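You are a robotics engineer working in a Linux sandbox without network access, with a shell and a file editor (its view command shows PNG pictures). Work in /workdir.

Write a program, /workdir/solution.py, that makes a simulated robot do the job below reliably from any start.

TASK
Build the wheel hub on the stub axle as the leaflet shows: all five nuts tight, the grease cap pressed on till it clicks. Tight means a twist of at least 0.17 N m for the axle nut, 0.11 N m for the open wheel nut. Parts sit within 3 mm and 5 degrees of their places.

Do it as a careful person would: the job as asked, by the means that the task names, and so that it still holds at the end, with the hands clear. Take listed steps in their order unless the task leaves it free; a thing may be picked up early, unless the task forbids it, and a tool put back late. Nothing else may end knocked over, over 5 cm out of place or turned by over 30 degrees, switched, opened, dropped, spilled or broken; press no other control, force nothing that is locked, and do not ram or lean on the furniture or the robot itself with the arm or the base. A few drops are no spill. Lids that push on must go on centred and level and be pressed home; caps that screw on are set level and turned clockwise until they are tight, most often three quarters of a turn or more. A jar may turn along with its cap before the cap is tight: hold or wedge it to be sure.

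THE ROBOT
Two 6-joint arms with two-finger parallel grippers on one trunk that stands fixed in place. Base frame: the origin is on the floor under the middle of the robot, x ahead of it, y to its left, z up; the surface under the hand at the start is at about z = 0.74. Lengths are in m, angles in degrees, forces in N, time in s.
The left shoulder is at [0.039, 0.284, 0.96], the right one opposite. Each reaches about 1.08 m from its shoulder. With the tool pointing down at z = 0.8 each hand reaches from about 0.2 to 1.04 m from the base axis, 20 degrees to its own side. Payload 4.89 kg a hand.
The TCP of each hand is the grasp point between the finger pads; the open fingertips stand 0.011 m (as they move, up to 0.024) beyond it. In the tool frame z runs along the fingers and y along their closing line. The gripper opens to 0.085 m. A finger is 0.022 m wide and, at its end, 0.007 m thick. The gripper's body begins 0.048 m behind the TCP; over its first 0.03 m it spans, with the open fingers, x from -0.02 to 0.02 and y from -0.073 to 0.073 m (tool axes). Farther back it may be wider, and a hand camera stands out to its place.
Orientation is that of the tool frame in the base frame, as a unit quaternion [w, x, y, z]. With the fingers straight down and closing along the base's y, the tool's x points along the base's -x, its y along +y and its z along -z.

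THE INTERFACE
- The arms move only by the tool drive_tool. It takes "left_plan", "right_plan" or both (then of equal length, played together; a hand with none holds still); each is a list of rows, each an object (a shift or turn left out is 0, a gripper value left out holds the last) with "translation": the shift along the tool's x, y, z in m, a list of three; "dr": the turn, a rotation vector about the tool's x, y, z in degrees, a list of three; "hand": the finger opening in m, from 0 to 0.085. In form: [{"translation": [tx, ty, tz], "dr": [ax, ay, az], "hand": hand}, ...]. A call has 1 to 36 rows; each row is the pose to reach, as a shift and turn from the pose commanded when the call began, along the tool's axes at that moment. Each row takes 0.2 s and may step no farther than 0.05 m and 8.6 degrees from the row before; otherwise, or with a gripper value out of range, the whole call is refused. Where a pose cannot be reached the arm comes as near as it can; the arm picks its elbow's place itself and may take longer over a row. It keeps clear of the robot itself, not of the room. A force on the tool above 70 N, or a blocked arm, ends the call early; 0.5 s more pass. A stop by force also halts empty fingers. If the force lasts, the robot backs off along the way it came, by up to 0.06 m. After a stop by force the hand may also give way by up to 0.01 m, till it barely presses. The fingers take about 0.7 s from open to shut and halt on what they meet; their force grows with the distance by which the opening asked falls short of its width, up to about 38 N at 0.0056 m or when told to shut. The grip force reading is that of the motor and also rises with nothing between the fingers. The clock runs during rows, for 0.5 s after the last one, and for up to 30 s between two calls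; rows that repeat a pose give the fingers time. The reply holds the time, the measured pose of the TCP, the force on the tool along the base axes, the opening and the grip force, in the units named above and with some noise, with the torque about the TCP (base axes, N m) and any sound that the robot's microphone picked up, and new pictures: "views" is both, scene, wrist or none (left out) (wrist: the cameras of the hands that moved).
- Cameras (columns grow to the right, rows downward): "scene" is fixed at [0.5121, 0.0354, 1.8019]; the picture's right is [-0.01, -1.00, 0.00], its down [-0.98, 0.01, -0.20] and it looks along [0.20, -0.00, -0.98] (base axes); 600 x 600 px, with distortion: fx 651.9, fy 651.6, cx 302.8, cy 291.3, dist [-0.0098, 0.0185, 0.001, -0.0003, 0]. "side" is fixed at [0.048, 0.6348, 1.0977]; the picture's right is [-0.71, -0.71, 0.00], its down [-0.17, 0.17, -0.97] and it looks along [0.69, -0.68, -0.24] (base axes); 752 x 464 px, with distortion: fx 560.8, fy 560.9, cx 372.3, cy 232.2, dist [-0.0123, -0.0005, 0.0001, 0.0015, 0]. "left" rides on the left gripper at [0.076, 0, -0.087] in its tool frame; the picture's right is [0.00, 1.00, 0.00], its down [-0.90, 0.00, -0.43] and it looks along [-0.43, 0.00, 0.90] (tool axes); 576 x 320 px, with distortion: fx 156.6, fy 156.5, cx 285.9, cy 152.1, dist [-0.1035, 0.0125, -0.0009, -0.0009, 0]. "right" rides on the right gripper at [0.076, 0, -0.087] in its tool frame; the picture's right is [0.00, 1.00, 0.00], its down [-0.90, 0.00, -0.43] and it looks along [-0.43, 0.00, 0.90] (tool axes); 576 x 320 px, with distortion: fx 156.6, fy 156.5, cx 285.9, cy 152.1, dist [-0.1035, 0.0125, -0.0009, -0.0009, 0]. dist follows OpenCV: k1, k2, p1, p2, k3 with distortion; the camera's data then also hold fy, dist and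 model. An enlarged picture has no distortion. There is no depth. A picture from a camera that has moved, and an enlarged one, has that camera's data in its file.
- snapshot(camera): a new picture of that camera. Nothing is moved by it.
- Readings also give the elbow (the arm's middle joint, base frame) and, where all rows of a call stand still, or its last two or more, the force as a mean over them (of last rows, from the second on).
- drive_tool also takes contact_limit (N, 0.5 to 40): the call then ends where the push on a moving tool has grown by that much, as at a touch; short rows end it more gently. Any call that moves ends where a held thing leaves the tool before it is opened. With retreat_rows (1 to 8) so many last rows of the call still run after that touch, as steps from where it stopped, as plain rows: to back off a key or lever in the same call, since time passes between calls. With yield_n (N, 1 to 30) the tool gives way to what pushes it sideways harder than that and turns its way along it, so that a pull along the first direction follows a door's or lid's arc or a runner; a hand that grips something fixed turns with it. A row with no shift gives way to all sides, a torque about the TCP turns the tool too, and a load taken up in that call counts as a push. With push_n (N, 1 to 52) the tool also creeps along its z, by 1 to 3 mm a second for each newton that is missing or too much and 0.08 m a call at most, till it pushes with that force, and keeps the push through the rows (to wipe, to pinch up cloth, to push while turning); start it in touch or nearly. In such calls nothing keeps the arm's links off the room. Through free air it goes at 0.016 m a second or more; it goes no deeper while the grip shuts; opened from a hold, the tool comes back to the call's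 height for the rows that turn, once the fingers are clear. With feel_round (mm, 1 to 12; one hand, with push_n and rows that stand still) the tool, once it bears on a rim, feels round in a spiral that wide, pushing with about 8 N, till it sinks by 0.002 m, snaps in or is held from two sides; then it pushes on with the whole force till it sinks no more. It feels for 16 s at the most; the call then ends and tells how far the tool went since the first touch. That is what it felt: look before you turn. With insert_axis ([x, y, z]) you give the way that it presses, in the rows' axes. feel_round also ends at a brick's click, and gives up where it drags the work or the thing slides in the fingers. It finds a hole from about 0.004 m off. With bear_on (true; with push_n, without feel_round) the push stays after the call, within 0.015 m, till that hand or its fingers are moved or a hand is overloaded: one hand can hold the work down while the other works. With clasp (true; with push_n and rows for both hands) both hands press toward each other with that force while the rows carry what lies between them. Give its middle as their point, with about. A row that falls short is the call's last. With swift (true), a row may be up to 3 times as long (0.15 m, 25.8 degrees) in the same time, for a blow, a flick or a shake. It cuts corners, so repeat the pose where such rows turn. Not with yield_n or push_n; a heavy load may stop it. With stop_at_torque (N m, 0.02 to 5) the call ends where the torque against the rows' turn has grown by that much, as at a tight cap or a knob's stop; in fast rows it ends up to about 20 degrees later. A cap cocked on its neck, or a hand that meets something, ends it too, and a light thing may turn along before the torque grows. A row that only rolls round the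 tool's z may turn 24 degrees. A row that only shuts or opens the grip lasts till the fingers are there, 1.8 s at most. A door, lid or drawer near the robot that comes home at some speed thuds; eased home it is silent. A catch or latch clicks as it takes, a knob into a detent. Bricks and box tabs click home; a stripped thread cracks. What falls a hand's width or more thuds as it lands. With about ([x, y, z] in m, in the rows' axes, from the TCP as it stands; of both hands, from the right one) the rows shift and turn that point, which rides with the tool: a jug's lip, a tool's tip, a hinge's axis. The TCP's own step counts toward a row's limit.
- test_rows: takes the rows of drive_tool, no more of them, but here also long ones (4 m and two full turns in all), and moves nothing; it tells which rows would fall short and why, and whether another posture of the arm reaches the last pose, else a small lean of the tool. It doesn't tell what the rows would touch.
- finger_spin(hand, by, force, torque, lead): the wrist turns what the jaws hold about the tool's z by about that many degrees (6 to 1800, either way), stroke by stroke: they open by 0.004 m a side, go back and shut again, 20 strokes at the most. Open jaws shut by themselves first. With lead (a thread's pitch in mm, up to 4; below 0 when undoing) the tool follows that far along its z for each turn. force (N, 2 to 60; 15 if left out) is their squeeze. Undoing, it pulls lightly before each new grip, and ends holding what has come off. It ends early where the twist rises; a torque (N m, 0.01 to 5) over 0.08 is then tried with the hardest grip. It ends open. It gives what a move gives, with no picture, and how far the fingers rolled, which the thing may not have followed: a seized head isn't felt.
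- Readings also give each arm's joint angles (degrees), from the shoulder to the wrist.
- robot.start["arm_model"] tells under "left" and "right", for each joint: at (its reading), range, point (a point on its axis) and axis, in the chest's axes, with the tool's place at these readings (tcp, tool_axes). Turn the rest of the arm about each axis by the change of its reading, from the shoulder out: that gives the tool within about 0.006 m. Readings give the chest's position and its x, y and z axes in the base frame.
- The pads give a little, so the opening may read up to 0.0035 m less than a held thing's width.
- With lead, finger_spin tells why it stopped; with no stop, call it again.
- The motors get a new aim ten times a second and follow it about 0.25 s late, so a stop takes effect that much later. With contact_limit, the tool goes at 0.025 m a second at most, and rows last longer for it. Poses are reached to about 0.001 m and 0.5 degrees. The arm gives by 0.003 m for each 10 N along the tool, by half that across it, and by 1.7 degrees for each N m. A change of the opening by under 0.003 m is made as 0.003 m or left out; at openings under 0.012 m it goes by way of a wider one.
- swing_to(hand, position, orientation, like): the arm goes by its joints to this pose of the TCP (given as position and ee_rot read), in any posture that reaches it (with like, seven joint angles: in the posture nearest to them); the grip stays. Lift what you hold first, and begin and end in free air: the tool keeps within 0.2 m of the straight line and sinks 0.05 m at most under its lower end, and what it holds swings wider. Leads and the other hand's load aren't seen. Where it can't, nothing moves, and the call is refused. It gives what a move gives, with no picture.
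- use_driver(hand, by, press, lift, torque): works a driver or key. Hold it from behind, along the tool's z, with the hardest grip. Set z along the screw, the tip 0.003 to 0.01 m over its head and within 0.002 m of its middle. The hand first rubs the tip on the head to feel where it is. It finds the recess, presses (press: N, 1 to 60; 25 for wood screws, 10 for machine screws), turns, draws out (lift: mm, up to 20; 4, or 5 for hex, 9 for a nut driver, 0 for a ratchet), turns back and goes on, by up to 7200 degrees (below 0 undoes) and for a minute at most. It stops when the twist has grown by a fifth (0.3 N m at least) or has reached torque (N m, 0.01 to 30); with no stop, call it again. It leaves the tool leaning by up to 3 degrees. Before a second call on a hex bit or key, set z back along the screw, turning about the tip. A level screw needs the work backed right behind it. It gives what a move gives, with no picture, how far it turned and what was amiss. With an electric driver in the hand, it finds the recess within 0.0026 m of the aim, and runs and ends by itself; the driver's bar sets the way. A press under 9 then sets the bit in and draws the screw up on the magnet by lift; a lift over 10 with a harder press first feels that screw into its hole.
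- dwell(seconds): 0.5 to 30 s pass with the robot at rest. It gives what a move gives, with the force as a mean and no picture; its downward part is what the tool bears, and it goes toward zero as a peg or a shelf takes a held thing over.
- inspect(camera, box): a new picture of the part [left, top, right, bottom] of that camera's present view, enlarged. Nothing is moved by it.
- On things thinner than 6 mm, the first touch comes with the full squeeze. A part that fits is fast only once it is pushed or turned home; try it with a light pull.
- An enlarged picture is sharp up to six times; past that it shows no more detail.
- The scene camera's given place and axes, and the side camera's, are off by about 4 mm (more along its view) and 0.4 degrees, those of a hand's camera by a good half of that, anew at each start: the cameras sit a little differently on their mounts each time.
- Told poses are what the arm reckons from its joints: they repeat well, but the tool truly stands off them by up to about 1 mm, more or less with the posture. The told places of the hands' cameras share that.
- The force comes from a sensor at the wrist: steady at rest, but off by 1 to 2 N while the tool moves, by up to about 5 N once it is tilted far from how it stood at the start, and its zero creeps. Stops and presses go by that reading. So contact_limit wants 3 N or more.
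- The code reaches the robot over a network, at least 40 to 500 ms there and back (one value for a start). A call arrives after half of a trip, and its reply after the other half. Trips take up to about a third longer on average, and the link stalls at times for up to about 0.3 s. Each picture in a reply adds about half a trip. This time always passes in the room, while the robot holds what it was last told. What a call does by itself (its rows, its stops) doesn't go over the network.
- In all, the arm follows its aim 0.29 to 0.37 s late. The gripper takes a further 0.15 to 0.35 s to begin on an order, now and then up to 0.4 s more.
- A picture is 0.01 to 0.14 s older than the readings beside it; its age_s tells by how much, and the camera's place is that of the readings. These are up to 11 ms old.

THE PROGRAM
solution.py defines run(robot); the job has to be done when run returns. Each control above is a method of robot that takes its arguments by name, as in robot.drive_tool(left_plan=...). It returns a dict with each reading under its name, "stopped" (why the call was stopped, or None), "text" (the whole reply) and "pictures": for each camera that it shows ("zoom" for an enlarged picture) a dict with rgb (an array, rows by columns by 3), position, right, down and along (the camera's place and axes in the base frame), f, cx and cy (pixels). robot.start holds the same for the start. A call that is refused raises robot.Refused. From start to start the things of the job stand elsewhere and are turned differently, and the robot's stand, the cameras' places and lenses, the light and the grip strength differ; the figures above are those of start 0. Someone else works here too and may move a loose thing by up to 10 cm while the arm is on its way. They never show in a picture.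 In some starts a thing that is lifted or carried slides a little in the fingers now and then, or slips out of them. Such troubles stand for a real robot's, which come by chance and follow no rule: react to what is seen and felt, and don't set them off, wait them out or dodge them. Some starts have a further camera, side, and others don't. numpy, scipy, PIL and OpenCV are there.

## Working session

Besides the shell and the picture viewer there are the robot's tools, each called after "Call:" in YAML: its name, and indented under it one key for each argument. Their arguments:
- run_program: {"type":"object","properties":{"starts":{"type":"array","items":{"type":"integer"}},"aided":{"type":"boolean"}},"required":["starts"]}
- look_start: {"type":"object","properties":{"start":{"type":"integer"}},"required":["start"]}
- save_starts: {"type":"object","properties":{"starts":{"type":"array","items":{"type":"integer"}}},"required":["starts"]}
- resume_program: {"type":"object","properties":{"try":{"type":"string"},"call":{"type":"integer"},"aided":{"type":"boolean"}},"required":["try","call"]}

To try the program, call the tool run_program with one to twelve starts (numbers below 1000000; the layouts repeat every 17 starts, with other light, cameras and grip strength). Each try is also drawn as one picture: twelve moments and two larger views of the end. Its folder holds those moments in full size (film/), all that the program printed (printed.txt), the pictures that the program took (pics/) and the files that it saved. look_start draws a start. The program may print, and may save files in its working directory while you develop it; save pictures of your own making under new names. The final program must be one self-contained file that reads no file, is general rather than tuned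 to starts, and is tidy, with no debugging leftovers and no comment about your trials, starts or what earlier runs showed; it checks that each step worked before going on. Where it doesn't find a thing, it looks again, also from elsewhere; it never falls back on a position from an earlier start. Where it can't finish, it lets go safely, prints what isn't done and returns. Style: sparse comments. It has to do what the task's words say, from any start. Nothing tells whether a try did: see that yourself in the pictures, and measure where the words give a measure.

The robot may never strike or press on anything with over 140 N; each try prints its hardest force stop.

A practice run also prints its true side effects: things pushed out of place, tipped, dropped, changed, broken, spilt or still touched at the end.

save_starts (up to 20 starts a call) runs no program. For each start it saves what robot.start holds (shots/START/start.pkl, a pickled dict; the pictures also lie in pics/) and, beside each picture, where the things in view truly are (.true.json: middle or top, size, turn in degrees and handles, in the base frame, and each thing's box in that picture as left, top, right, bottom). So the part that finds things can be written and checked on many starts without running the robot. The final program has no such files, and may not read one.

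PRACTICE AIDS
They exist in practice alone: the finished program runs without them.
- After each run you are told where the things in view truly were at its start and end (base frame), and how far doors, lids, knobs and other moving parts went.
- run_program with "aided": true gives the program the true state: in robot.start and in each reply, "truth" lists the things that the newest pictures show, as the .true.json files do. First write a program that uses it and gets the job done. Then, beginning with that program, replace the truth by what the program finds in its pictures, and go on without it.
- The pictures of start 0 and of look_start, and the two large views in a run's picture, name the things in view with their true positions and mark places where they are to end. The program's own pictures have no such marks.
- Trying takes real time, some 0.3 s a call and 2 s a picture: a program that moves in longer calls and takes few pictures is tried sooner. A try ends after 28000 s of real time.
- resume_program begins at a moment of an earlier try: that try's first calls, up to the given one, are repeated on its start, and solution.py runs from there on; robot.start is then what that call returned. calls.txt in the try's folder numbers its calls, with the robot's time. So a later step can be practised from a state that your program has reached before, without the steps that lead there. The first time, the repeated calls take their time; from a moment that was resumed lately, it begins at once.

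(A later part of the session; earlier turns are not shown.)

View /tmp/a.png

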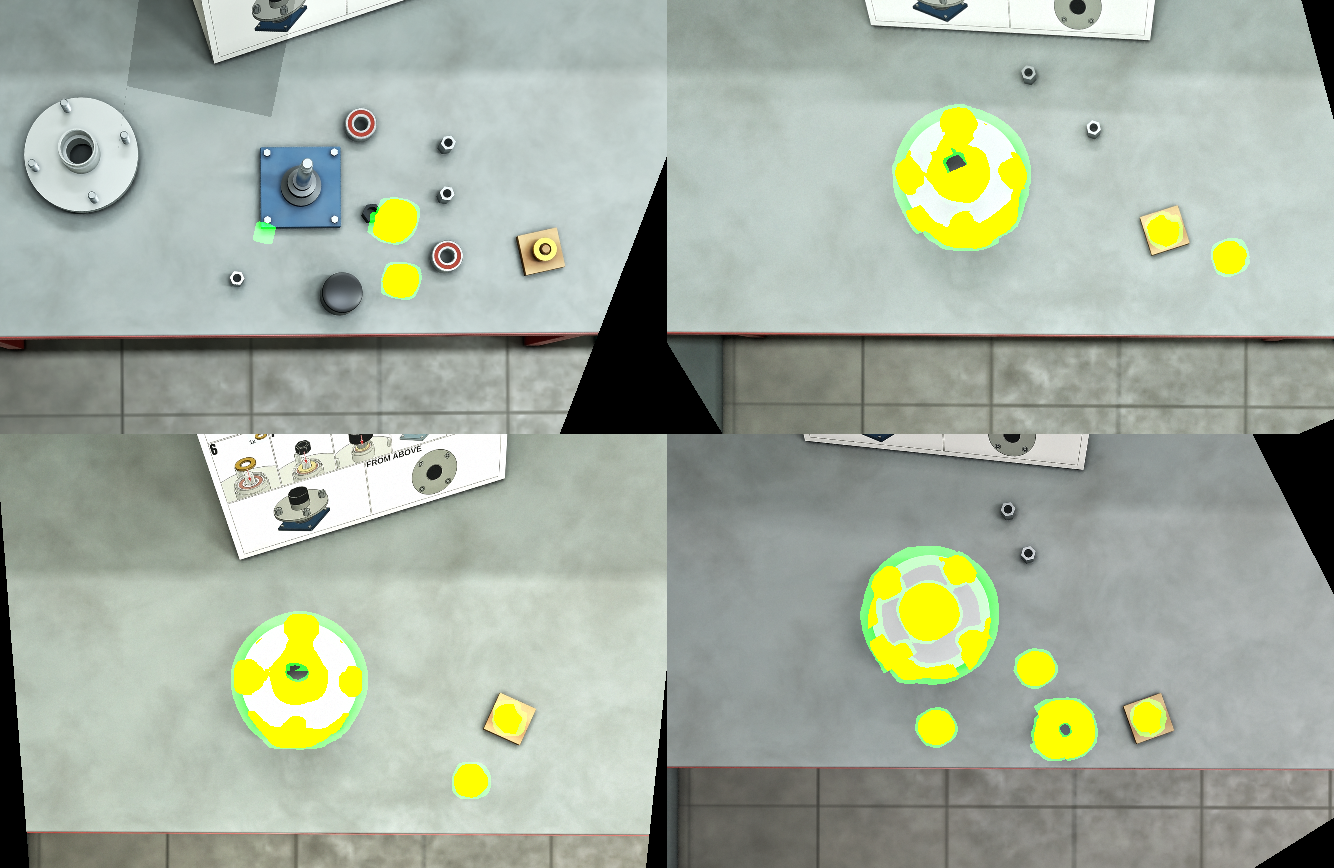

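```bash
cd /workdir; wc -l src/*.py; cat src/a_shapes.py src/b_vision.py
```

```text
  281 src/a_shapes.py
  220 src/b_vision.py
  203 src/c_hand.py
  192 src/d_bench.py
   41 src/dbg.py
  239 src/e_job.py
  239 src/f_build.py
 1415 total
"""Builds the trailer hub on its stub axle: the left hand assembles, the right one fetches far parts."""
import cv2
import numpy as np
from scipy.spatial.transform import Rotation

MM = 1e-3
UP = np.array([0.0, 0.0, 1.0])
DOWN = np.diag([-1.0, 1.0, -1.0])


def unit(v):
    return v / np.maximum(np.linalg.norm(v, axis=-1, keepdims=True), 1e-12)


def turned(rotvec):
    return Rotation.from_rotvec(rotvec).as_matrix()


def rotvec_of(R):
    return Rotation.from_matrix(R).as_rotvec()


def about_z(degrees):
    return turned(np.radians(degrees) * UP)


def bearing_of(v):
    return np.degrees(np.arctan2(v[1], v[0]))


def wrapped(angle, period=360):
    return (angle + period / 2) % period - period / 2


def swing(a, b):
    """The shortest rotation vector that takes direction a to direction b."""
    axis = np.cross(a, b)
    return unit(axis) * np.arctan2(np.linalg.norm(axis), a @ b)


def angle_between(a, b):
    return np.degrees(np.arccos(np.clip(a @ b, -1, 1)))


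def gap(a, b):
    """The level distance between points."""
    return np.linalg.norm((a - b)[..., :2], axis=-1)


# Shapes are given in mm, from the middle of their underside. An edge row is a point and its direction.

def ring(radius, z, at=(0, 0), count=None):
    count = count or int(np.clip(4 * radius, 20, 100))
    a = np.arange(count) * 2 * np.pi / count
    c, s = np.cos(a), np.sin(a)
    return np.c_[(at[0] + radius * c) * MM, (at[1] + radius * s) * MM, np.full(count, z * MM), -s, c, 0 * a]


def line(a, b, count):
    a, b = np.array(a, float), np.array(b, float)
    return np.c_[np.linspace(a, b, count) * MM, np.tile(unit(b - a), (count, 1))]


def polygon(sides, flat, z, count, at=(0, 0), turn=0):
    half = 0.8 * flat * np.tan(np.pi / sides)
    side = line((flat, -half, z), (flat, half, z), count)
    turns = [about_z(turn + 360 * k / sides) for k in range(sides)]
    return np.vstack([np.c_[side[:, :3] @ R.T + np.r_[at, 0] * MM, side[:, 3:] @ R.T] for R in turns])


def hexagon_edges(flat, bore, height):
    corners = [about_z(30 + 60 * k) @ [flat / np.cos(np.pi / 6), 0, 0] for k in range(6)]
    uprights = [line(c + 2 * UP, c + (height - 2) * UP, 5) for c in corners]
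    return [polygon(6, flat, height, 8), polygon(6, flat, 0, 5), ring(bore, height, count=36)] + uprights


class Shape:
    """Edges to match in pictures, and tubes (bore, radius, bottom, top, x, y) that hide and obstruct."""

    def __init__(self, name, edges, tubes, walls=(), sides=0, period=0, grip=(0, 0), reversible=True):
        self.name, self.sides, self.period, self.reversible = name, sides, period, reversible
        self.width, self.grip_height = np.array(grip) * MM
        self.edges = np.vstack(edges)
        self.tubes = np.array([tuple(t) + (0, 0)[:6 - len(t)] for t in tubes]) * MM
        self.walls = [tuple(w) + (0, 0)[:5 - len(w)] for w in walls]
        self.height = self.tubes[:, 3].max()
        self.radius = np.hypot(*self.edges[:, :2].T).max()

    def outline(self, eye):
        """All edges, with the outlines of round walls (radius, bottom, top, x, y) as seen from eye."""
        rows = [self.edges]
        for radius, low, high, x, y in self.walls:
            sight = eye[:2] / MM - (x, y)
            spread = np.degrees(np.arccos(min(1, radius / max(np.hypot(*sight), 1e-6))))
            for sign in (-1, 1):
                foot = about_z(bearing_of(sight) + sign * spread) @ [radius, 0, 0] + (x, y, 0)
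                rows.append(line(foot + low * UP, foot + high * UP, 12))
        return np.vstack(rows)

    def distance(self, points):
        """Roughly how far the points lie outside the shape; below 0 inside."""
        z, distances = points[..., 2], []
        for bore, radius, low, high, x, y in self.tubes:
            flat = points[..., :2] - (x, y)
            r = outer = np.hypot(flat[..., 0], flat[..., 1])
            if self.sides:
                a = np.arange(self.sides) * 2 * np.pi / self.sides
                outer = (flat @ [np.cos(a), np.sin(a)]).max(-1)
            distances.append(np.max([bore - r if bore else outer - radius, outer - radius, low - z, z - high], 0))
        return np.min(distances, 0)

    def contains(self, points):
        inside = (np.abs(points) < (self.radius, self.radius, self.height)).all(-1)
        inside[inside] = self.distance(points[inside]) < -1e-4
        return inside


class Easel(Shape):
    """A card that leans back over its foot."""

    def __init__(self, name, length, depth, height, lean):
        self.size, self.lean = np.array([depth / 2, length / 2, height]) * MM, np.radians(lean)
        top = height * np.tan(self.lean) - depth / 2
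        corners = [(-depth / 2, length / 2, 0), (-depth / 2, -length / 2, 0),
                   (top, -length / 2, height), (top, length / 2, height)]
        super().__init__(name, [line(corners[k - 1], corners[k], 40) for k in range(4)], [(0, 0, 0, height)])

    def distance(self, points):
        front = points[..., 2] * np.sin(self.lean) - (points[..., 0] + self.size[0]) * np.cos(self.lean)
        return np.maximum(front, (np.abs(points) - self.size).max(-1))


STUDS = [(70, 0), (0, 70), (-70, 0), (0, -70)]
BOLTS = [(x, y) for x in (-50.2, 50.2) for y in (-50.2, 50.2)]
RIM = ring(84.15, 0, (-70, 0), 400)

LEAFLET = Easel('leaflet', 420, 193, 265, 29.3)
PEG = Shape('peg', [polygon(4, 30, 8, 16)], [(0, 30, 0, 8), (0, 11, 0, 17), (0, 6, 0, 23)], sides=4, period=90)
PLATE = Shape('plate', [polygon(4, 59.5, 9.8, 15)], [(0, 60, 0, 9.8)] + [(0, 5, 0, 13.4) + at for at in BOLTS],
              sides=4)
AXLE = Shape('stub axle',
             [ring(6.45, 108.6, count=40), ring(30, 15.8), ring(21, 30.8), ring(14, 40), PLATE.edges]
             + [polygon(6, 4.85, 13.45, 3, at, 30) for at in BOLTS],
             [(0, 30, 0, 15.8), (0, 21, 0, 30.8), (0, 14, 0, 40), (0, 10.2, 0, 88), (0, 8.1, 0, 106.5),
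              (0, 6.4, 0, 108.6)], period=180)
BEARING = Shape('bearing',
                [ring(r, z, count=60) for r in (11.25, 14.2, 20, 22.5) for z in (0, 14)]
                + [ring(23.5, 1, count=40)],
                [(10, 23.5, 1, 13), (11.2, 22.5, 0, 14)], walls=[(23.5, 2, 12)], grip=(47, 7))
SPACER = Shape('spacer', [ring(14, 22), ring(11.25, 22), ring(14, 0), ring(11.25, 0)],
               [(11.2, 14, 0, 22), (10.2, 14, 1, 21)], walls=[(14, 2, 20)], grip=(28, 8))
HUB = Shape('hub',
            [ring(84.15, 22.3), ring(26.73, 52, count=50), ring(24.75, 52, count=70), ring(28.9, 44, count=50),
             ring(28.9, 22.3, count=50), ring(18.84, 35.7)] + [ring(4.44, 44.8, at) for at in STUDS],
            [(18.8, 84.1, 15, 22.3), (18.8, 28.9, 0, 35.7), (23.6, 28.9, 0, 44), (23.6, 26.7, 0, 50.7),
             (24.7, 26.7, 0, 52)] + [(0, 5.7, 22, 43) + at for at in STUDS],
            walls=[(5.8, 24, 42) + at for at in STUDS], period=90, grip=(58, 30), reversible=False)
STUD = Shape('stud', [ring(4.44, 22.5, count=30), ring(5.8, 0, count=30), RIM[RIM[:, 0] > 0.009]],
             [(0, 5.7, 0, 21), (0, 4.4, 0, 22.5)], walls=[(5.8, 2, 20)])
WASHER = Shape('washer', [ring(17.05, 3.5), ring(9.1, 3.5), ring(17.05, 0, count=40)], [(9, 17.05, 0, 3.5)],
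               grip=(34, -1))
AXLE_NUT = Shape('axle nut', hexagon_edges(12, 8.3, 14), [(8.3, 12, 0, 14)], sides=6, period=60, grip=(24, 4))
CAP = Shape('grease cap', [ring(28.9, 29.5), ring(30, 27.4), ring(30, 0), ring(28.3, 0)],
            [(26.8, 30, 0, 27.4), (0, 28.7, 27, 29.5), (0, 18, 27, 32)], walls=[(30, 2, 25)], grip=(60, 12),
            reversible=False)
WHEEL_NUT = Shape('wheel nut', hexagon_edges(9.5, 6.3, 19), [(6.3, 9.5, 0, 19)], sides=6, period=60, grip=(19, 9))


def fingertip(opening):
    """How far the fingertips stand beyond the TCP."""
    return np.interp(opening, np.array([19, 28, 38, 47, 60, 73, 85]) * MM,
                     np.array([24.2, 23.7, 22.7, 21.4, 18.9, 15.4, 11]) * MM)


class Gripper:
    """The gripper at one opening, as boxes (x, x, y, y, z, z) in the tool frame, mirrored in y."""

    radius = height = 0.08

    def __init__(self, opening):
        self.opening = opening
        self.half, self.tip = w, tip = opening / 2 / MM, fingertip(opening) / MM
        self.boxes = np.array([(-11.2, 11.2, w - 0.5, w + 7, tip - 38, tip),
                               (-7.5, 7.5, w, w + 14, tip - 38, tip - 6),
                               (-18, 18, w - 3, w + 26, tip - 55, tip - 37),
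                               (-18, 18, 0, 55 + 0.43 * w, -80, tip - 52),
                               (-40, 45, 0, 45, -240, -72),
                               (40, 100, 0, 20, -125, -74)]) * MM

    def contains(self, points):
        inside = np.abs(points[..., 0]) < 0.018
        p = points[inside]
        p[:, 1] = np.abs(p[:, 1])
        inside[inside] = np.any([((p > box[::2]) & (p < box[1::2])).all(-1) for box in self.boxes[:4]], 0)
        return inside

    def outline(self, eye):
        rows, tip = [], self.tip - 0.3
        for s in (-1, 1):
            y = s * self.half
            rows += [line((-5, y, tip), (5, y, tip), 14),
                     line((-11.17, y, tip - 7), (-11.17, y, tip - 33), 24),
                     line((11.1, y + s * 6.26, tip - 5), (11.1, y + s * 6.26, tip - 12), 10),
                     line((10.1, y + s * 2, tip - 2.6), (10.1, y + s * 5.5, tip - 2.6), 10)]
        return np.vstack(rows)

    def surface(self):
        grids = []
        for box in self.boxes:
            spacing = 0.008 if box[4] > -0.05 else 0.014
            axes = [np.linspace(a, b, 2 + int((b - a) / spacing)) for a, b in box.reshape(3, 2)]
            grid = np.stack(np.meshgrid(*axes), -1).reshape(-1, 3)
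            grids.append(grid[((grid == box[::2]) | (grid == box[1::2])).any(1)])
        half = np.vstack(grids)
        return np.vstack([half, half * (1, -1, 1)])


class Body:
    """A shape at a pose; match tells how well a picture bore that pose out."""

    def __init__(self, shape, p, R=None, match=0.0):
        self.shape, self.match = shape, match
        self.p, self.R = np.array(p, float), np.eye(3) if R is None else R

    def world(self, points):
        return np.asarray(points) @ self.R.T + self.p

    def local(self, points):
        return (points - self.p) @ self.R

    def relative_to(self, frame):
        return Body(self.shape, frame.local(self.p), frame.R.T @ self.R, self.match)

    def carried_by(self, frame):
        return Body(self.shape, frame.world(self.p), frame.R @ self.R, self.match)

    def distance(self, points):
        return self.shape.distance(self.local(points))

    def shifted(self, by):
        return Body(self.shape, self.p + by, self.R, self.match)

    def turned(self, R):
        """The body turned about its middle."""
        return Body(self.shape, self.middle + R @ (self.p - self.middle), R @ self.R, self.match)

    def resting_on(self, place):
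        """The body as it is turned, with its middle over the place and its lowest edge at that height."""
        return self.shifted(place - np.r_[self.middle[:2], self.lowest])

    @property
    def lowest(self):
        _, radius, low, high, x, y = self.shape.tubes.T
        centres = [self.world(np.c_[x, y, z])[:, 2] for z in (low, high)]
        rims = np.min(centres) if self.shape.sides else np.min(centres - radius * np.hypot(*self.R[2, :2]))
        return min(rims, self.world(self.shape.edges[:, :3])[:, 2].min())

    @property
    def highest(self):
        return 2 * self.middle[2] - self.lowest

    @property
    def middle(self):
        return self.world(UP * self.shape.height / 2)

    @property
    def yaw(self):
        return bearing_of(self.R[:, 0])

    @property
    def axis(self):
        """The direction that has to point up."""
        return self.R[:, 2] * (-1 if self.shape.reversible and self.R[2, 2] < 0 else 1)

    @property
    def tilt(self):
        return angle_between(self.axis, UP)

    def __repr__(self):  #D
        lean = np.degrees(swing(UP, self.R[:, 2] * np.sign(self.R[2, 2])))[:2]  #D
        return f'<{getattr(self.shape, "name", "tool")} {np.round(self.p * 1000, 1)} yaw {self.yaw:.1f} lean {lean.round(1)} m {self.match:.2f}>'  #D


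class View:
    """An undistorted picture with its camera's pose, and the matching of shapes to its edges."""

    def __init__(self, picture, eye, axes, blockers=()):
        self.rgb, self.eye, self.axes, self.blockers = picture['rgb'], eye, axes, list(blockers)
        self.f, self.centre = picture['f'], np.array([picture['cx'], picture['cy']])
        self.image = cv2.GaussianBlur(np.sqrt(self.rgb.astype(np.float32) + 12) * 20, (0, 0), 0.9)
        gx, gy = (cv2.Sobel(self.image, cv2.CV_32F, dx, 1 - dx, scale=0.25) for dx in (1, 0))
        power = (gx * gx + gy * gy).sum(2)
        self.grain = max(1.5, float(np.sqrt(np.median(power))))
        self.directions = (np.dstack([(gx * gx - gy * gy).sum(2), (2 * gx * gy).sum(2)])
                           / (power + (4 * self.grain) ** 2)[..., None])

    def pixel(self, points):
        q = (points - self.eye) @ self.axes
        return q[..., :2] / np.maximum(q[..., 2:], 1e-3) * self.f + self.centre

    def ray(self, pixels):
        flat = (pixels - self.centre) / self.f
        return np.concatenate([flat, np.ones_like(flat[..., :1])], -1) @ self.axes.T

    def at_height(self, pixels, z):
        rays = self.ray(np.asarray(pixels, float))
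        return self.eye + rays * (z - self.eye[2]) / rays[..., 2:]

    def shows(self, points, border=3):
        pixels = self.pixel(points)
        return ((pixels > border) & (pixels < np.array(self.rgb.shape[1::-1]) - 1 - border)).all(-1)

    def metres_per_pixel(self, point):
        return (point - self.eye) @ self.axes[:, 2] / self.f

    @staticmethod
    def sample(image, pixels):
        pixels = pixels.astype(np.float32)
        return cv2.remap(image, pixels[..., 0], pixels[..., 1], cv2.INTER_LINEAR)

    def unhidden(self, points, bodies):
        clear, sights = self.shows(points), unit(self.eye - points)
        for body in list(bodies) + self.blockers:
            size = np.hypot(body.shape.radius, body.shape.height)
            near = clear & (np.linalg.norm(np.cross(body.p - points, sights), axis=1) < size)
            if near.any():
                far = np.linalg.norm(body.p - points[near], axis=1).max() + size
                steps = np.geomspace(6e-4, min(far, 0.33), 40 if far < 0.1 else 56)[:, None]
                rays = body.local(points[near])[:, None] + steps * (sights[near] @ body.R)[:, None]
                clear[near] = ~body.shape.contains(rays).any(1)
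        return clear

    def visible_edges(self, body, others=()):
        edges = body.shape.outline(body.local(self.eye))
        itself = [body] if isinstance(body.shape, Shape) else []
        return edges[self.unhidden(body.world(edges[:, :3]), itself + list(others))]

    def project_edges(self, body, edges):
        points = body.world(edges[:, :3])
        pixels = self.pixel(points)
        return pixels, unit(self.pixel(points + 1e-4 * edges[:, 3:] @ body.R.T) - pixels)

    def search(self, poses, shifts, step, others=(), count=1):
        """The best few of the given poses under the given shifts, by how the picture's edges run."""
        blur = max(1.0, 0.6 * step / self.metres_per_pixel(poses[0].p))
        field = cv2.GaussianBlur(self.directions, (0, 0), blur)
        scores = np.zeros((len(poses), len(shifts)))
        moves = (shifts @ self.axes).astype(np.float32)
        for i, body in enumerate(poses):
            edges = self.visible_edges(body, others)
            if len(edges) < 20:
                continue
            edges = edges[::1 + len(edges) // (260 if len(shifts) * len(poses) < 30000 else 110)]
            _, t = self.project_edges(body, edges)
            wanted = np.c_[t[:, 1] ** 2 - t[:, 0] ** 2, -2 * t[:, 0] * t[:, 1]]
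            wanted = (wanted - wanted.mean(0)).astype(np.float32).ravel()
            points = ((body.world(edges[:, :3]) - self.eye) @ self.axes).astype(np.float32)
            for k in range(0, len(shifts), 4000):
                x, y, z = (points[:, j] + moves[k:k + 4000, j, None] for j in range(3))
                scale = np.float32(self.f) / np.maximum(z, 1e-3)
                seen = cv2.remap(field, x * scale + float(self.centre[0]), y * scale + float(self.centre[1]),
                                 cv2.INTER_LINEAR)
                scores[i, k:k + 4000] = seen.reshape(len(x), -1) @ wanted / len(edges)
        which, scores, best = scores.argmax(0), scores.max(0), []
        while len(best) < count and (not best or scores.max() > 0.12):
            k = np.argmax(scores)
            body = poses[which[k]]
            best.append(Body(body.shape, body.p + shifts[k], body.R, scores[k]))
            scores[np.linalg.norm(shifts - shifts[k], axis=1) < 0.01] = 0
        return best

    def busy(self, points, radius, earlier=None):
        """Which of the points have edges near them, or new ones since an earlier picture."""
        size = 1 + 2 * int(radius / self.metres_per_pixel(points[len(points) // 2]))
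        field = self.directions - earlier.directions if earlier else self.directions
        density = cv2.blur(np.hypot(field[..., 0], field[..., 1]), (size, size))
        u, v = np.clip(self.pixel(points), 0, np.array(density.shape[::-1]) - 1).astype(int).T
        return self.shows(points) & (density[v, u] > np.clip(1.5 * np.median(density), 0.08, 0.2))

    def edge_planes(self, body, edges, reach):
        """For each edge point, the plane through the eye and the picture's edge beside it."""
        pixels, t = self.project_edges(body, edges)
        normal = np.c_[t[:, 1], -t[:, 0]]
        k = np.arange(-reach - 2, reach + 3)
        across = pixels[:, None] + k[:, None] * normal[:, None]
        profile = np.mean([self.sample(self.image, across + d * t[:, None]) for d in (-1.5, 0, 1.5)], 0)
        slope = np.linalg.norm(profile[:, 2:] - profile[:, :-2], axis=2)
        before, here, after, k = slope[:, :-2], slope[:, 1:-1], slope[:, 2:], k[2:-2]
        peaks = (here > before) & (here >= after) & (here > 2.5 * self.grain)
        i = np.arange(len(edges)), np.argmax(peaks * np.sqrt(here) * np.exp(-(k / reach) ** 2), 1)
        bend = np.minimum(before[i] - 2 * here[i] + after[i], -1e-6)
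        hits = pixels + (k[i[1]] + np.clip((before[i] - after[i]) / bend / 2, -0.5, 0.5))[:, None] * normal
        return unit(np.cross(self.ray(hits), self.ray(hits + t))), peaks[i]

    def fit(self, body, shift_spread, turn_spread, others=(), reaches=(6, 4, 3, 2, 2)):
        """Refines a pose; the spreads (m, degrees, by base axis) say how far it may be off."""
        start, body = body, Body(body.shape, body.p, body.R)
        stiffness = 4 / np.r_[np.ones(3) * shift_spread, np.radians(np.ones(3) * turn_spread)] ** 2
        scale = self.metres_per_pixel(body.p)
        for reach in reaches:
            edges = self.visible_edges(body, others)
            if len(edges) < 20:
                return Body(body.shape, body.p, body.R)
            planes, found = self.edge_planes(body, edges, reach)
            for _ in range(4):
                arms = edges[:, :3] @ body.R.T
                error = ((arms + body.p - self.eye) * planes).sum(1) / scale
                J = np.c_[planes, np.cross(arms, planes)] / scale
                weight = found / (1 + (4 * error / reach) ** 2)
                strayed = np.r_[body.p - start.p, rotvec_of(body.R @ start.R.T)]
                step = -np.linalg.solve(J.T @ (J * weight[:, None]) + np.diag(stiffness),
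                                        J.T @ (weight * error) + stiffness * strayed)
                body.p, body.R = body.p + step[:3], turned(step[3:]) @ body.R
            body.match = float(np.mean(found & (np.abs(error) < 1.2)))
        return body

    def refine(self, body, margin, span, others=(), height_spread=0.002, lean_spread=0.3):
        """Searches closely round a pose, and fits the best one."""
        step = max(0.6 * MM, margin / 15, self.metres_per_pixel(body.p))
        poses = yaws(body, min(span, body.shape.period), np.degrees(1.5 * step / body.shape.radius))
        best = self.search(poses, lattice(step, margin, margin), step, others)[0]
        return self.fit(best, (0.003, 0.003, height_spread), (lean_spread, lean_spread, 8), others)

    def draw(self, bodies, name, others=()):  #D
        im = self.rgb[:, :, ::-1].copy()  #D
        for b in bodies:  #D
            for u in self.pixel(b.world(self.visible_edges(b, others)[:, :3])):  #D
                im[int(round(u[1])), int(round(u[0]))] = (0, 255, 0)  #D
        cv2.putText(im, name, (3, 14), 0, 0.5, (0, 255, 255), 1)  #D
        cv2.imwrite(f'dbg_{name}.jpg', im, [1, 92])  #D
        return im  #D


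def lattice(step, x, y, z=0.0):
    axes = [np.arange(-round(r / step), round(r / step) + 1) * step for r in (x, y, z)]
    return np.stack(np.meshgrid(*axes), -1).reshape(-1, 3)


def yaws(body, span, step):
    """The body, and its like at other turns about its axis."""
    count = max(1, round(span / np.clip(step, 1.5, 8)))
    return [Body(body.shape, body.p, body.R @ about_z(span * ((k + 0.5) / count - 0.5))) for k in range(count)]


def standing(shape):
    return yaws(Body(shape, np.zeros(3)), shape.period, 8)


def lying(shape):
    """The ways in which a part lies on its side after a fall."""
    body = Body(shape, np.zeros(3), turned((0, np.pi / 2, 0)))
    turns = range(0, 180 if shape.reversible else 360, 10) if shape not in (HUB, WASHER) else ()
    return [body.turned(about_z(a)).resting_on(np.zeros(3)) for a in turns]


def upside_down(shape):
    return [Body(shape, np.zeros(3), DOWN).resting_on(np.zeros(3))] if shape is CAP else []


def leaning(shape):
    """The ways in which a part stands with one side on something else."""
    return [body.turned(turned(about_z(a) @ [np.radians(lean), 0, 0])).resting_on(np.zeros(3))
            for body in standing(shape)[::3] for lean in (12, 25) for a in range(0, 360, 30)]


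def camera_axes(picture):
    u, _, vt = np.linalg.svd(np.array([picture['right'], picture['down'], picture['along']]).T)
    return u @ vt


def raw_pixels(lens, eye, axes, points):
    """Where points lie in a camera's own, distorted picture."""
    q = (points - eye) @ axes
    flat = q[:, :2] / np.maximum(q[:, 2:], 1e-3)
    r2 = np.minimum((flat ** 2).sum(1, keepdims=True), 6)
    k1, k2 = lens.get('dist', (0, 0))[:2]
    return flat * (1 + k1 * r2 + k2 * r2 ** 2) * lens['f'] + (lens['cx'], lens['cy'])


def box_round(lens, pixels):
    """A box of the picture's proportions round the pixels, enlarging six times at most."""
    size = np.array(lens['rgb'].shape[1::-1], float)
    low, high = pixels.min(0), pixels.max(0)
    half = size * np.clip(((high - low) / size).max(), 1 / 6, 1) / 2
    middle = np.clip((low + high) / 2, half, size - half)
    return [int(round(v)) for v in np.r_[middle - half, middle + half]]


def tile_boxes(lens, pixels):
    """Overlapping boxes that show all the pixels three times enlarged."""
    size = np.array(lens['rgb'].shape[1::-1], float)
    pixels = pixels[((pixels > 0) & (pixels < size)).all(1)]
    if not len(pixels):
        return []
    span, high = size / 3, pixels.max(0)
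    low = np.minimum(pixels.min(0), size - span)
    counts = np.maximum(1, np.ceil((high - low - span) / (0.75 * span)) + 1).astype(int)
    lefts, tops = (np.linspace(low[i], max(low[i], high[i] - span[i]), counts[i]) for i in (0, 1))
    corners = [np.array([u, v]) for u in lefts for v in tops]
    return [[int(v) for v in np.r_[c, c + span]] for c in corners
            if (np.abs(pixels - c - span / 2) < 0.4 * span).all(1).any()]
```

```bash
cd /workdir; cat src/c_hand.py src/d_bench.py
```

```text
CAMERA_AT = np.array([0.0757, 0.0, -0.0867])
CAMERA_AXES = camera_axes({'right': (0, 1, 0), 'down': (-0.9023, 0, -0.431), 'along': (-0.431, 0, 0.9023)})
OPEN = 0.085
PLAY = 0.013
CAMERA_SIDE_LEAN = np.radians(36)
HULL = np.vstack([Gripper(OPEN).surface(), Gripper(0).surface()])


class Setback(Exception):
    """Something went wrong that a fresh look and another try may mend."""


def attitude(yaw, lean=(0, 0, 0)):
    """The tool pointing down, turned by yaw and then leaned by a rotation vector."""
    return turned(lean) @ about_z(yaw) @ DOWN


def righting(load):
    """The tool's attitude, at yaw 0, that stands its load up or at least lays it down."""
    axis = load.carried_by(Body(None, np.zeros(3), DOWN)).axis
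    lean = swing(axis, UP if axis[2] > 0.55 else unit(axis * (1, 1, 0)) if axis[2] > -0.83 else -UP)
    return attitude(0, lean * min(1, CAMERA_SIDE_LEAN / max(-lean[1], 1e-6)))


class Hand:
    """One arm with its gripper and camera; load is the held part, in the tool's frame."""

    def __init__(self, robot, readings, side):
        self.robot, self.readings, self.side = robot, readings, side
        self.lens = robot.start['pictures'].get(side) or robot.snapshot(camera=side)['pictures'][side]
        self.sign = 1 if side == 'left' else -1
        self.base = np.array([0.06, 0.42 * self.sign, 0.96])
        self.rest = np.array([0.32, 0.55 * self.sign, 1.0])
        self.mount = Body(None, CAMERA_AT, CAMERA_AXES)
        self.aim, self.load, self.sounds = self.tool, None, []

    def call(self, name, **arguments):
        try:
            reply = getattr(self.robot, name)(**arguments)
        except self.robot.Refused as refusal:
            raise Setback(f'{name} was refused: {refusal}') from refusal
        self.readings.update(reply)
        self.sounds.append(str(reply.get('heard')))
        trace(self, name, arguments, reply)  #D
        return reply

    def reading(self, name):
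        return np.array(self.readings[f'{self.side}_{name}'])

    @property
    def width(self):
        return float(self.reading('grip_width'))

    @property
    def tool(self):
        R = Rotation.from_quat(np.roll(self.reading('ee_rot'), -1)).as_matrix()
        return Body(Gripper(self.width), self.reading('position'), R)

    @property
    def held(self):
        return self.load.carried_by(self.tool)

    @property
    def hull(self):
        return HULL if self.load is None else np.vstack([HULL, self.load.world(self.load.shape.edges[:, :3])])

    def heading(self, p):
        """The yaw at which the wrist is in the middle of its range, with the hand at p."""
        reach = max(gap(p, self.base), 0.15)
        return bearing_of(p - self.base) + np.degrees(np.arcsin(0.127 / reach)) * self.sign

    def wrist(self, p, R):
        """Where the three wrist joints are for a pose; None if the arm can't take it with ease."""
        last = p - 0.242 * R[:, 2]
        ahead, aside, _ = about_z(self.heading(last)).T
        link = unit(np.cross(R[:, 2], aside))
        first = last - 0.1 * link
        stretch = np.hypot((first - self.base) @ ahead, first[2] - self.base[2])
        roll = max(angle_between(-link, R[:, 0]), abs(self.angles(p, R)[0] - self.heading(p)))
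        if stretch < 0.8 and roll < 165:
            return np.array([last, first, first + 0.127 * self.sign * aside])

    def angles(self, p, R):
        lean = swing(-UP, R[:, 2])
        yaw = bearing_of((turned(-lean) @ R @ DOWN)[:, 0])
        return self.heading(p) + wrapped(yaw - self.heading(p)), lean

    def effort(self, pose):
        """How unwelcome a pose is, in degrees of lean."""
        (yaw, lean), now = self.angles(pose.p, pose.R), self.angles(self.aim.p, self.aim.R)[0]
        return np.degrees(np.linalg.norm(lean)) + 0.03 * abs(yaw - self.heading(pose.p)) + 0.02 * abs(yaw - now)

    def holding(self, place, yaw):
        """The tool's pose at that yaw in which the load rests on the place, upright if it can."""
        R = about_z(yaw) @ righting(self.load)
        load = self.load.carried_by(Body(None, np.zeros(3), R))
        return Body(Gripper(self.width + PLAY), load.resting_on(place).p - load.p, R)

    def rows(self, p, R, step):
        tool = self.aim
        (yaw0, lean0), (yaw1, lean1) = self.angles(tool.p, tool.R), self.angles(p, R)
        turn = abs(yaw1 - yaw0) + np.degrees(np.linalg.norm(lean1 - lean0))
        count = max(1, int(np.ceil(max(np.linalg.norm(p - tool.p) / step, turn / 8))))
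        return [(tool.p + s * (p - tool.p), attitude(yaw0 + s * (yaw1 - yaw0), lean0 + s * (lean1 - lean0)))
                for s in np.arange(1, count + 1) / count]

    def plan(self, poses, opening=None):
        grip = {} if opening is None else {'hand': float(np.clip(opening, 0, OPEN))}
        return {f'{self.side}_plan': [
            {'translation': self.aim.local(p).tolist(), 'dr': np.degrees(rotvec_of(self.aim.R.T @ R)).tolist(), **grip}
            for p, R in poses]}

    def drive(self, poses, opening=None, **options):
        """Plays the poses, and keeps track of the commanded pose, from which the next rows count."""
        reply = self.call('drive_tool', **self.plan(poses, opening), **options)
        (p, R), tool = poses[-1], self.tool
        shift, turn = tool.p - p, rotvec_of(tool.R @ R.T)
        if reply['stopped'] or np.linalg.norm(shift) > 2 * MM or np.linalg.norm(turn) > np.radians(1):
            self.aim = tool
        else:
            self.aim = Body(None, p + shift / 4, turned(turn / 4) @ R)
        if self.load and (self.width < self.load.shape.width / 2 or 'left the tool' in str(reply['stopped'])):
            name, self.load = self.load.shape.name, None
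            raise Setback(f'the {name} slipped out of the fingers')
        return reply

    def move(self, p, R=None, step=0.04, opening=None, **options):
        """Goes straight to a pose; tells whether it got there without a stop."""
        p, R = np.array(p, float), self.aim.R if R is None else R
        poses = self.rows(p, R, step)
        for _ in range(len(poses) // 30):
            if self.drive(poses[:30], opening, **options)['stopped']:
                return False
            poses = self.rows(p, R, step)
        return not self.drive((poses + poses[-1:])[:36], opening, **options)['stopped']

    def stay(self, rows, opening=None, **options):
        reply = self.call('drive_tool', **self.plan([(self.aim.p, self.aim.R)] * rows, opening), **options)
        if 'push_n' in options or reply['stopped']:
            self.aim = self.tool
        return reply

    def shut(self):
        self.stay(1, 0)
        self.stay(1)

    def release(self):
        self.load = None
        self.stay(1, max(self.width + PLAY, 0.03))

    def view(self, points=None, box=None):
        """An enlarged picture of the points from the hand's camera."""
        tool = self.tool
        box = box or box_round(self.lens, self.pixels(points))
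        picture = self.call('inspect', camera=self.side, box=box)['pictures']['zoom']
        tool.R = camera_axes(picture) @ CAMERA_AXES.T
        camera = self.mount.carried_by(tool)
        view = View(picture, camera.p, camera.R, [tool])
        view.tool = tool
        keep(view)  #D
        return view

    def pixels(self, points):
        camera = self.mount.carried_by(self.tool)
        return raw_pixels(self.lens, camera.p, camera.R, points)

    def view_of(self, body, margin, rise=0.0):
        rim = ring((body.shape.radius + margin) / MM, 0, count=12)[:, :3]
        return self.view(body.world(np.vstack([rim - UP * margin / 2,
                                               rim + UP * (body.shape.height + margin / 2 + rise)])))

    def calibrate(self):
        """Finds how the camera sits on the hand from the open fingers in its picture."""
        tool = self.tool
        view = self.view(tool.world(tool.shape.outline(None)[:, :3] * (1, 1.3, 1)))
        tool, view.blockers = view.tool, []
        seen = view.search([tool], lattice(1.5 * MM, 0.009, 0.009, 0.012) @ view.axes.T, 1.5 * MM)[0]
        seen = view.fit(seen, 0.005, 0.3)
        view.draw([seen], f'{count()}_fingers')  #D
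        if seen.match > 0.7:
            self.mount = Body(None, view.eye, view.axes).relative_to(seen)
        log('mount', self.side, (self.mount.p - CAMERA_AT) * 1000, np.degrees(rotvec_of(self.mount.R @ CAMERA_AXES.T)), seen.match)  #D
        return seen.match > 0.7

    def look_at_load(self):
        """Measures how the part sits between the fingers."""
        view = self.view_of(self.held, 0.008)
        guess, across = self.load.carried_by(view.tool), view.tool.R[:, 1]
        for reach, leans in ((0.002, [0]), (0.012, range(-24, 25, 6))):
            poses = [pose.turned(turned(np.radians(a) * across)) for a in leans
                     for pose in yaws(guess, min(guess.shape.period, 12), 3)]
            start = view.search(poses, lattice(MM, reach, 0.002, reach) @ view.tool.R.T, MM)[0]
            seen = view.fit(start, 0.003, 4)
            if angle_between(seen.R[:, 2], guess.R[:, 2]) < 2:
                seen = view.fit(seen.turned(turned(swing(seen.R[:, 2], guess.R[:, 2]))), 0.002, (0.1, 0.1, 4))
            log('load', self.load, '->', seen.relative_to(view.tool))  #D
            view.draw([seen], f'{count()}_load')  #D
            if seen.match > (0.8 if reach < 0.01 else 0.6):
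                self.load = seen.relative_to(view.tool)
                return
        raise Setback(f'the {guess.shape.name} sits askew in the fingers')


TABLE = 0.74
AREA = np.array([0.78, 0.05, TABLE]), (0.36, 0.52)
LEAFLET_AREA = np.array([1.1, 0.1, TABLE]), (0.25, 0.4)
PARTS = {BEARING: 2, SPACER: 1, HUB: 1, WASHER: 1, AXLE_NUT: 1, CAP: 1, WHEEL_NUT: 4, PEG: 1}
SURE, DOUBTFUL = 0.72, 0.45
FLANGE_TOP, PEG_SHOULDER = 22.3 * MM, 17 * MM


def studs_of(hub):
    return [Body(STUD, hub.world(about_z(a) @ [0.07, 0, FLANGE_TOP]), hub.R @ about_z(a)) for a in range(0, 360, 90)]


def clearance(points, bodies, enough=0.02):
    least = enough
    for body in bodies:
        near = np.linalg.norm(points - body.middle, axis=1) < body.shape.radius + body.shape.height / 2 + enough
        if near.any():
            least = min(least, body.distance(points[near]).min() - (0.01 if body.shape is LEAFLET else 0))
    return least


class Bench:
    """What is known to stand on the table."""

    def __init__(self):
        self.level = TABLE
        self.axle = self.leaflet = self.extent = None
        self.loose, self.fitted, self.phantoms, self.blocked = [], [], [], []

    @property
    def hub(self):
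        return next((b for b in self.fitted if b.shape is HUB), None)

    @property
    def fixtures(self):
        plate = self.axle and Body(PLATE, self.axle.p, self.axle.R)
        return [b for b in (self.axle, plate, self.leaflet) if b] + self.fitted

    def around(self, part=None):
        return [b for b in self.fixtures + self.loose if b is not part]

    def left_over(self, shape):
        return PARTS[shape] - sum(b.shape is shape for b in self.fitted)

    def turn_hub(self, number, p):
        """Follows the hub, with its nuts, to where that stud is now."""
        turn = about_z(bearing_of(p - self.hub.p) - 90 * number - self.hub.yaw)
        for body in self.fitted:
            if body.shape in (HUB, WHEEL_NUT):
                body.p, body.R = self.axle.p + turn @ (body.p - self.axle.p), turn @ body.R

    def ground(self, points):
        """The points, put on the table, the axle's plate, the peg's foot or the fitted hub's flange."""
        z = np.full(len(points), self.level)
        for body in self.around():
            if body.shape in (PLATE, PEG):
                _, half, _, top = body.shape.tubes[0, :4]
                z[np.abs(body.local(points)[:, :2]).max(1) < half] = self.level + top
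        if self.hub:
            z[gap(points, self.hub.p) < HUB.radius] = self.hub.p[2] + FLANGE_TOP
        return np.c_[points[:, :2], z]

    def scan(self, view, poses, places, step, count):
        """Fits to the likeliest few of the poses, tried at all the places."""
        if not len(places):
            return []
        middle = view.at_height(np.array(view.rgb.shape[1::-1]) / 2, self.level)
        peaks = view.search([b.shifted(middle) for b in poses], places - middle, step, count=count)
        others = [b for b in self.fixtures if b.shape is not poses[0].shape]
        return [view.refine(b, 1.2 * step, 90 if b.shape is HUB else 12, others, 0.004)
                for b in peaks if b.match > 0.15]

    def find_large(self, view, shape, span, area=AREA):
        step = 0.004 if shape.radius < 0.1 else 0.008
        places = lattice(step, *area[1]) + area[0]
        found = self.scan(view, yaws(Body(shape, np.zeros(3)), span, np.degrees(step / shape.radius)),
                          places[view.shows(places, -150)], step, 4)
        best = max(found, key=lambda b: b.match, default=None)
        log('large', best, [round(b.match, 2) for b in found])  #D
        return best if best and best.match > 0.65 else None

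    def spot(self, view, poses, earlier=None):
        """What a picture shows of the given poses of small things, anywhere on the bench."""
        step = 0.002
        places = lattice(step, *AREA[1]) + AREA[0]
        places = self.ground(places[view.shows(places, 10)])
        places = places[view.busy(places, 0.015, earlier) | view.busy(places, 0.033, earlier)] if len(places) else places
        places = places[view.unhidden(places + 0.002 * UP, [self.leaflet] if self.leaflet else [])]
        for body in self.loose:
            if self.trust(body) > SURE and body.shape is not PEG:
                places = places[gap(places, body.middle) > body.shape.radius + 0.005]
        found = []
        for group in filter(None, poses):
            room = min(group[0].shape.radius, 0.02 if group[0].tilt < 45 else 0.007) + 0.024
            found += self.scan(view, group, places[gap(places, self.axle.p) > room], step, 6)
        for body in found:
            body.match *= min(1, 1.5 * len(view.visible_edges(body, self.fixtures)) / (1 + len(view.visible_edges(body))))
        return [b for b in found if b.match > DOUBTFUL and view.shows(b.world(b.shape.edges[:, :3])).mean() > 0.9]

    def trust(self, body):
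        """A candidate's match, less for each time that a close look found nothing there."""
        return body.match - 0.25 * sum(b.shape is body.shape and gap(b.middle, body.middle) < 0.012 for b in self.phantoms)

    def take_stock(self, candidates):
        """Keeps the best candidates, as many of each kind as there are, and none that overlap."""
        self.loose = []
        for body in sorted(candidates, key=lambda b: -self.trust(b) - 4 * b.shape.radius):
            rivals = [b for b in self.loose + self.fitted if {b.shape, body.shape} != {PEG, WASHER}]
            rivals += [stud for b in rivals if b.shape is HUB for stud in studs_of(b)]
            apart = all(gap(b.middle, body.middle) > 0.7 * max(min(b.shape.radius, 0.035), body.shape.radius) + 0.006
                        for b in rivals)
            if apart and sum(b.shape is body.shape for b in self.loose) < self.left_over(body.shape):
                self.loose.append(body.resting_on(self.ground(body.middle[None])[0]))
        log('stock', *[f'{b.shape.name}({b.middle[0]*1000:.0f},{b.middle[1]*1000:.0f},{b.lowest*1000:.0f}{" T" if b.tilt > 20 else ""} {b.match:.2f})' for b in self.loose])  #D
        for peg in [b for b in self.loose if b.shape is PEG]:
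            self.loose = [Body(WASHER, peg.p + UP * PEG_SHOULDER, match=b.match)
                          if b.shape is WASHER and gap(b.p, peg.p) < 0.012 else b for b in self.loose]

    def unfound(self):
        return [shape for shape in PARTS if shape is not PEG
                and sum(b.shape is shape and self.trust(b) > SURE for b in self.loose) < self.left_over(shape)]

    def room(self, hand, pose, part=None):
        """How well the hand clears everything but the part on its way down to a pose; below 0 if it can't go."""
        joints = hand.wrist(pose.p, pose.R)
        if joints is None or hand.wrist(pose.p + (self.level + 0.17 - pose.p[2]) * UP, pose.R) is None:
            return -1.0
        surface = pose.shape.surface()
        points, others = pose.world(surface), self.around(part)
        if part:
            points[:, 2] = np.maximum(points[:, 2], part.lowest + 0.005)
        swept = np.vstack([points + UP * h for h in (0, 0.02, 0.04, 0.06)])
        return min(clearance(swept, others), clearance(points, [part] if part else []) + 0.01,
                   clearance(joints, others, 0.08) - 0.06, joints[:, 2].min() - self.level - 0.06,
                   points[surface[:, 2] < -0.02, 2].min() - self.level)

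    def roomiest(self, hand, poses, part=None):
        """The pose that best combines ease and room, with its cost; None if there is no room at all."""
        best, least = None, np.inf
        for effort, pose in sorted(((hand.effort(pose), pose) for pose in poses), key=lambda pair: pair[0]):
            if effort > least:
                break
            room = self.room(hand, pose, part)
            cost = effort + 2.5 * max(0, 12 - room / MM)
            if room > 2 * MM and cost < least:
                best, least = pose, cost
                best.room = room  #D
        return best, least

    def grip(self, hand, part, to_mount):
        """The best pose in which to take a part, and its cost; only to shift it, the fingers may be well skewed."""
        shape, upright = part.shape, part.tilt < 8
        if to_mount and not upright:
            return None, np.inf
        most = 54 if not to_mount else 18 if shape is WASHER else 0
        if upright:
            turns = part.yaw + np.arange(30, 390, 60) if shape.sides else np.arange(0, 360, 10)
        else:
            turns = bearing_of(part.axis) + np.arange(0, 360, 10 if part.tilt > 150 else 180)
        outcomes = {}
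        for skew in np.radians(np.arange(-most, most + 1, 9)):
            height = shape.grip_height if skew == 0 or shape is HUB else -0.005 if shape is WASHER else 0.003
            if 45 < part.tilt < 135:
                height = max(0.003, shape.radius - 0.016)
            elif not upright:
                height = part.middle[2] - part.lowest - shape.height / 2 + min(height, 0.003)
            pad = np.r_[part.middle[:2], part.lowest + height + 0.01 * np.cos(skew) + 0.0112 * abs(np.sin(skew))]
            for yaw in turns:
                R = attitude(yaw) @ turned((0, skew, 0))
                pose = Body(Gripper(shape.width + PLAY + (0 if upright else 0.004)),
                            pad - R[:, 2] * (fingertip(shape.width) - 0.01), R)
                load = part.relative_to(pose)
                tilt_left = load.carried_by(Body(None, np.zeros(3), righting(load))).tilt
                outcomes.setdefault(10 * round(tilt_left / 10), []).append(pose)
        for penalty in sorted(outcomes):
            pose, cost = self.roomiest(hand, outcomes[penalty], part)
            if pose:
                return pose, cost + penalty
        return None, np.inf

    def free_places(self, shape, near, hand):
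        """Places for a part that the given hand reaches squarely, the roomy and near ones first."""
        low, high = self.extent
        places = lattice(0.015, *(high - low) / 2) + np.r_[(low + high) / 2, self.level]
        places = places[(gap(places, hand.base) < 0.86) & (gap(places, self.axle.p) > 0.15 + shape.radius / 2)]
        rooms = [b.distance(places) - 0.03 if b.shape is LEAFLET else gap(places, b.middle) - b.shape.radius
                 for b in self.around()] + [gap(places, p) - 0.05 for p in self.blocked]
        room = np.min(rooms, 0) - shape.radius
        cost = gap(places, near) + 10 * np.maximum(0, 0.04 - room)
        return [places[k] for k in np.argsort(cost) if room[k] > 0.012]
```

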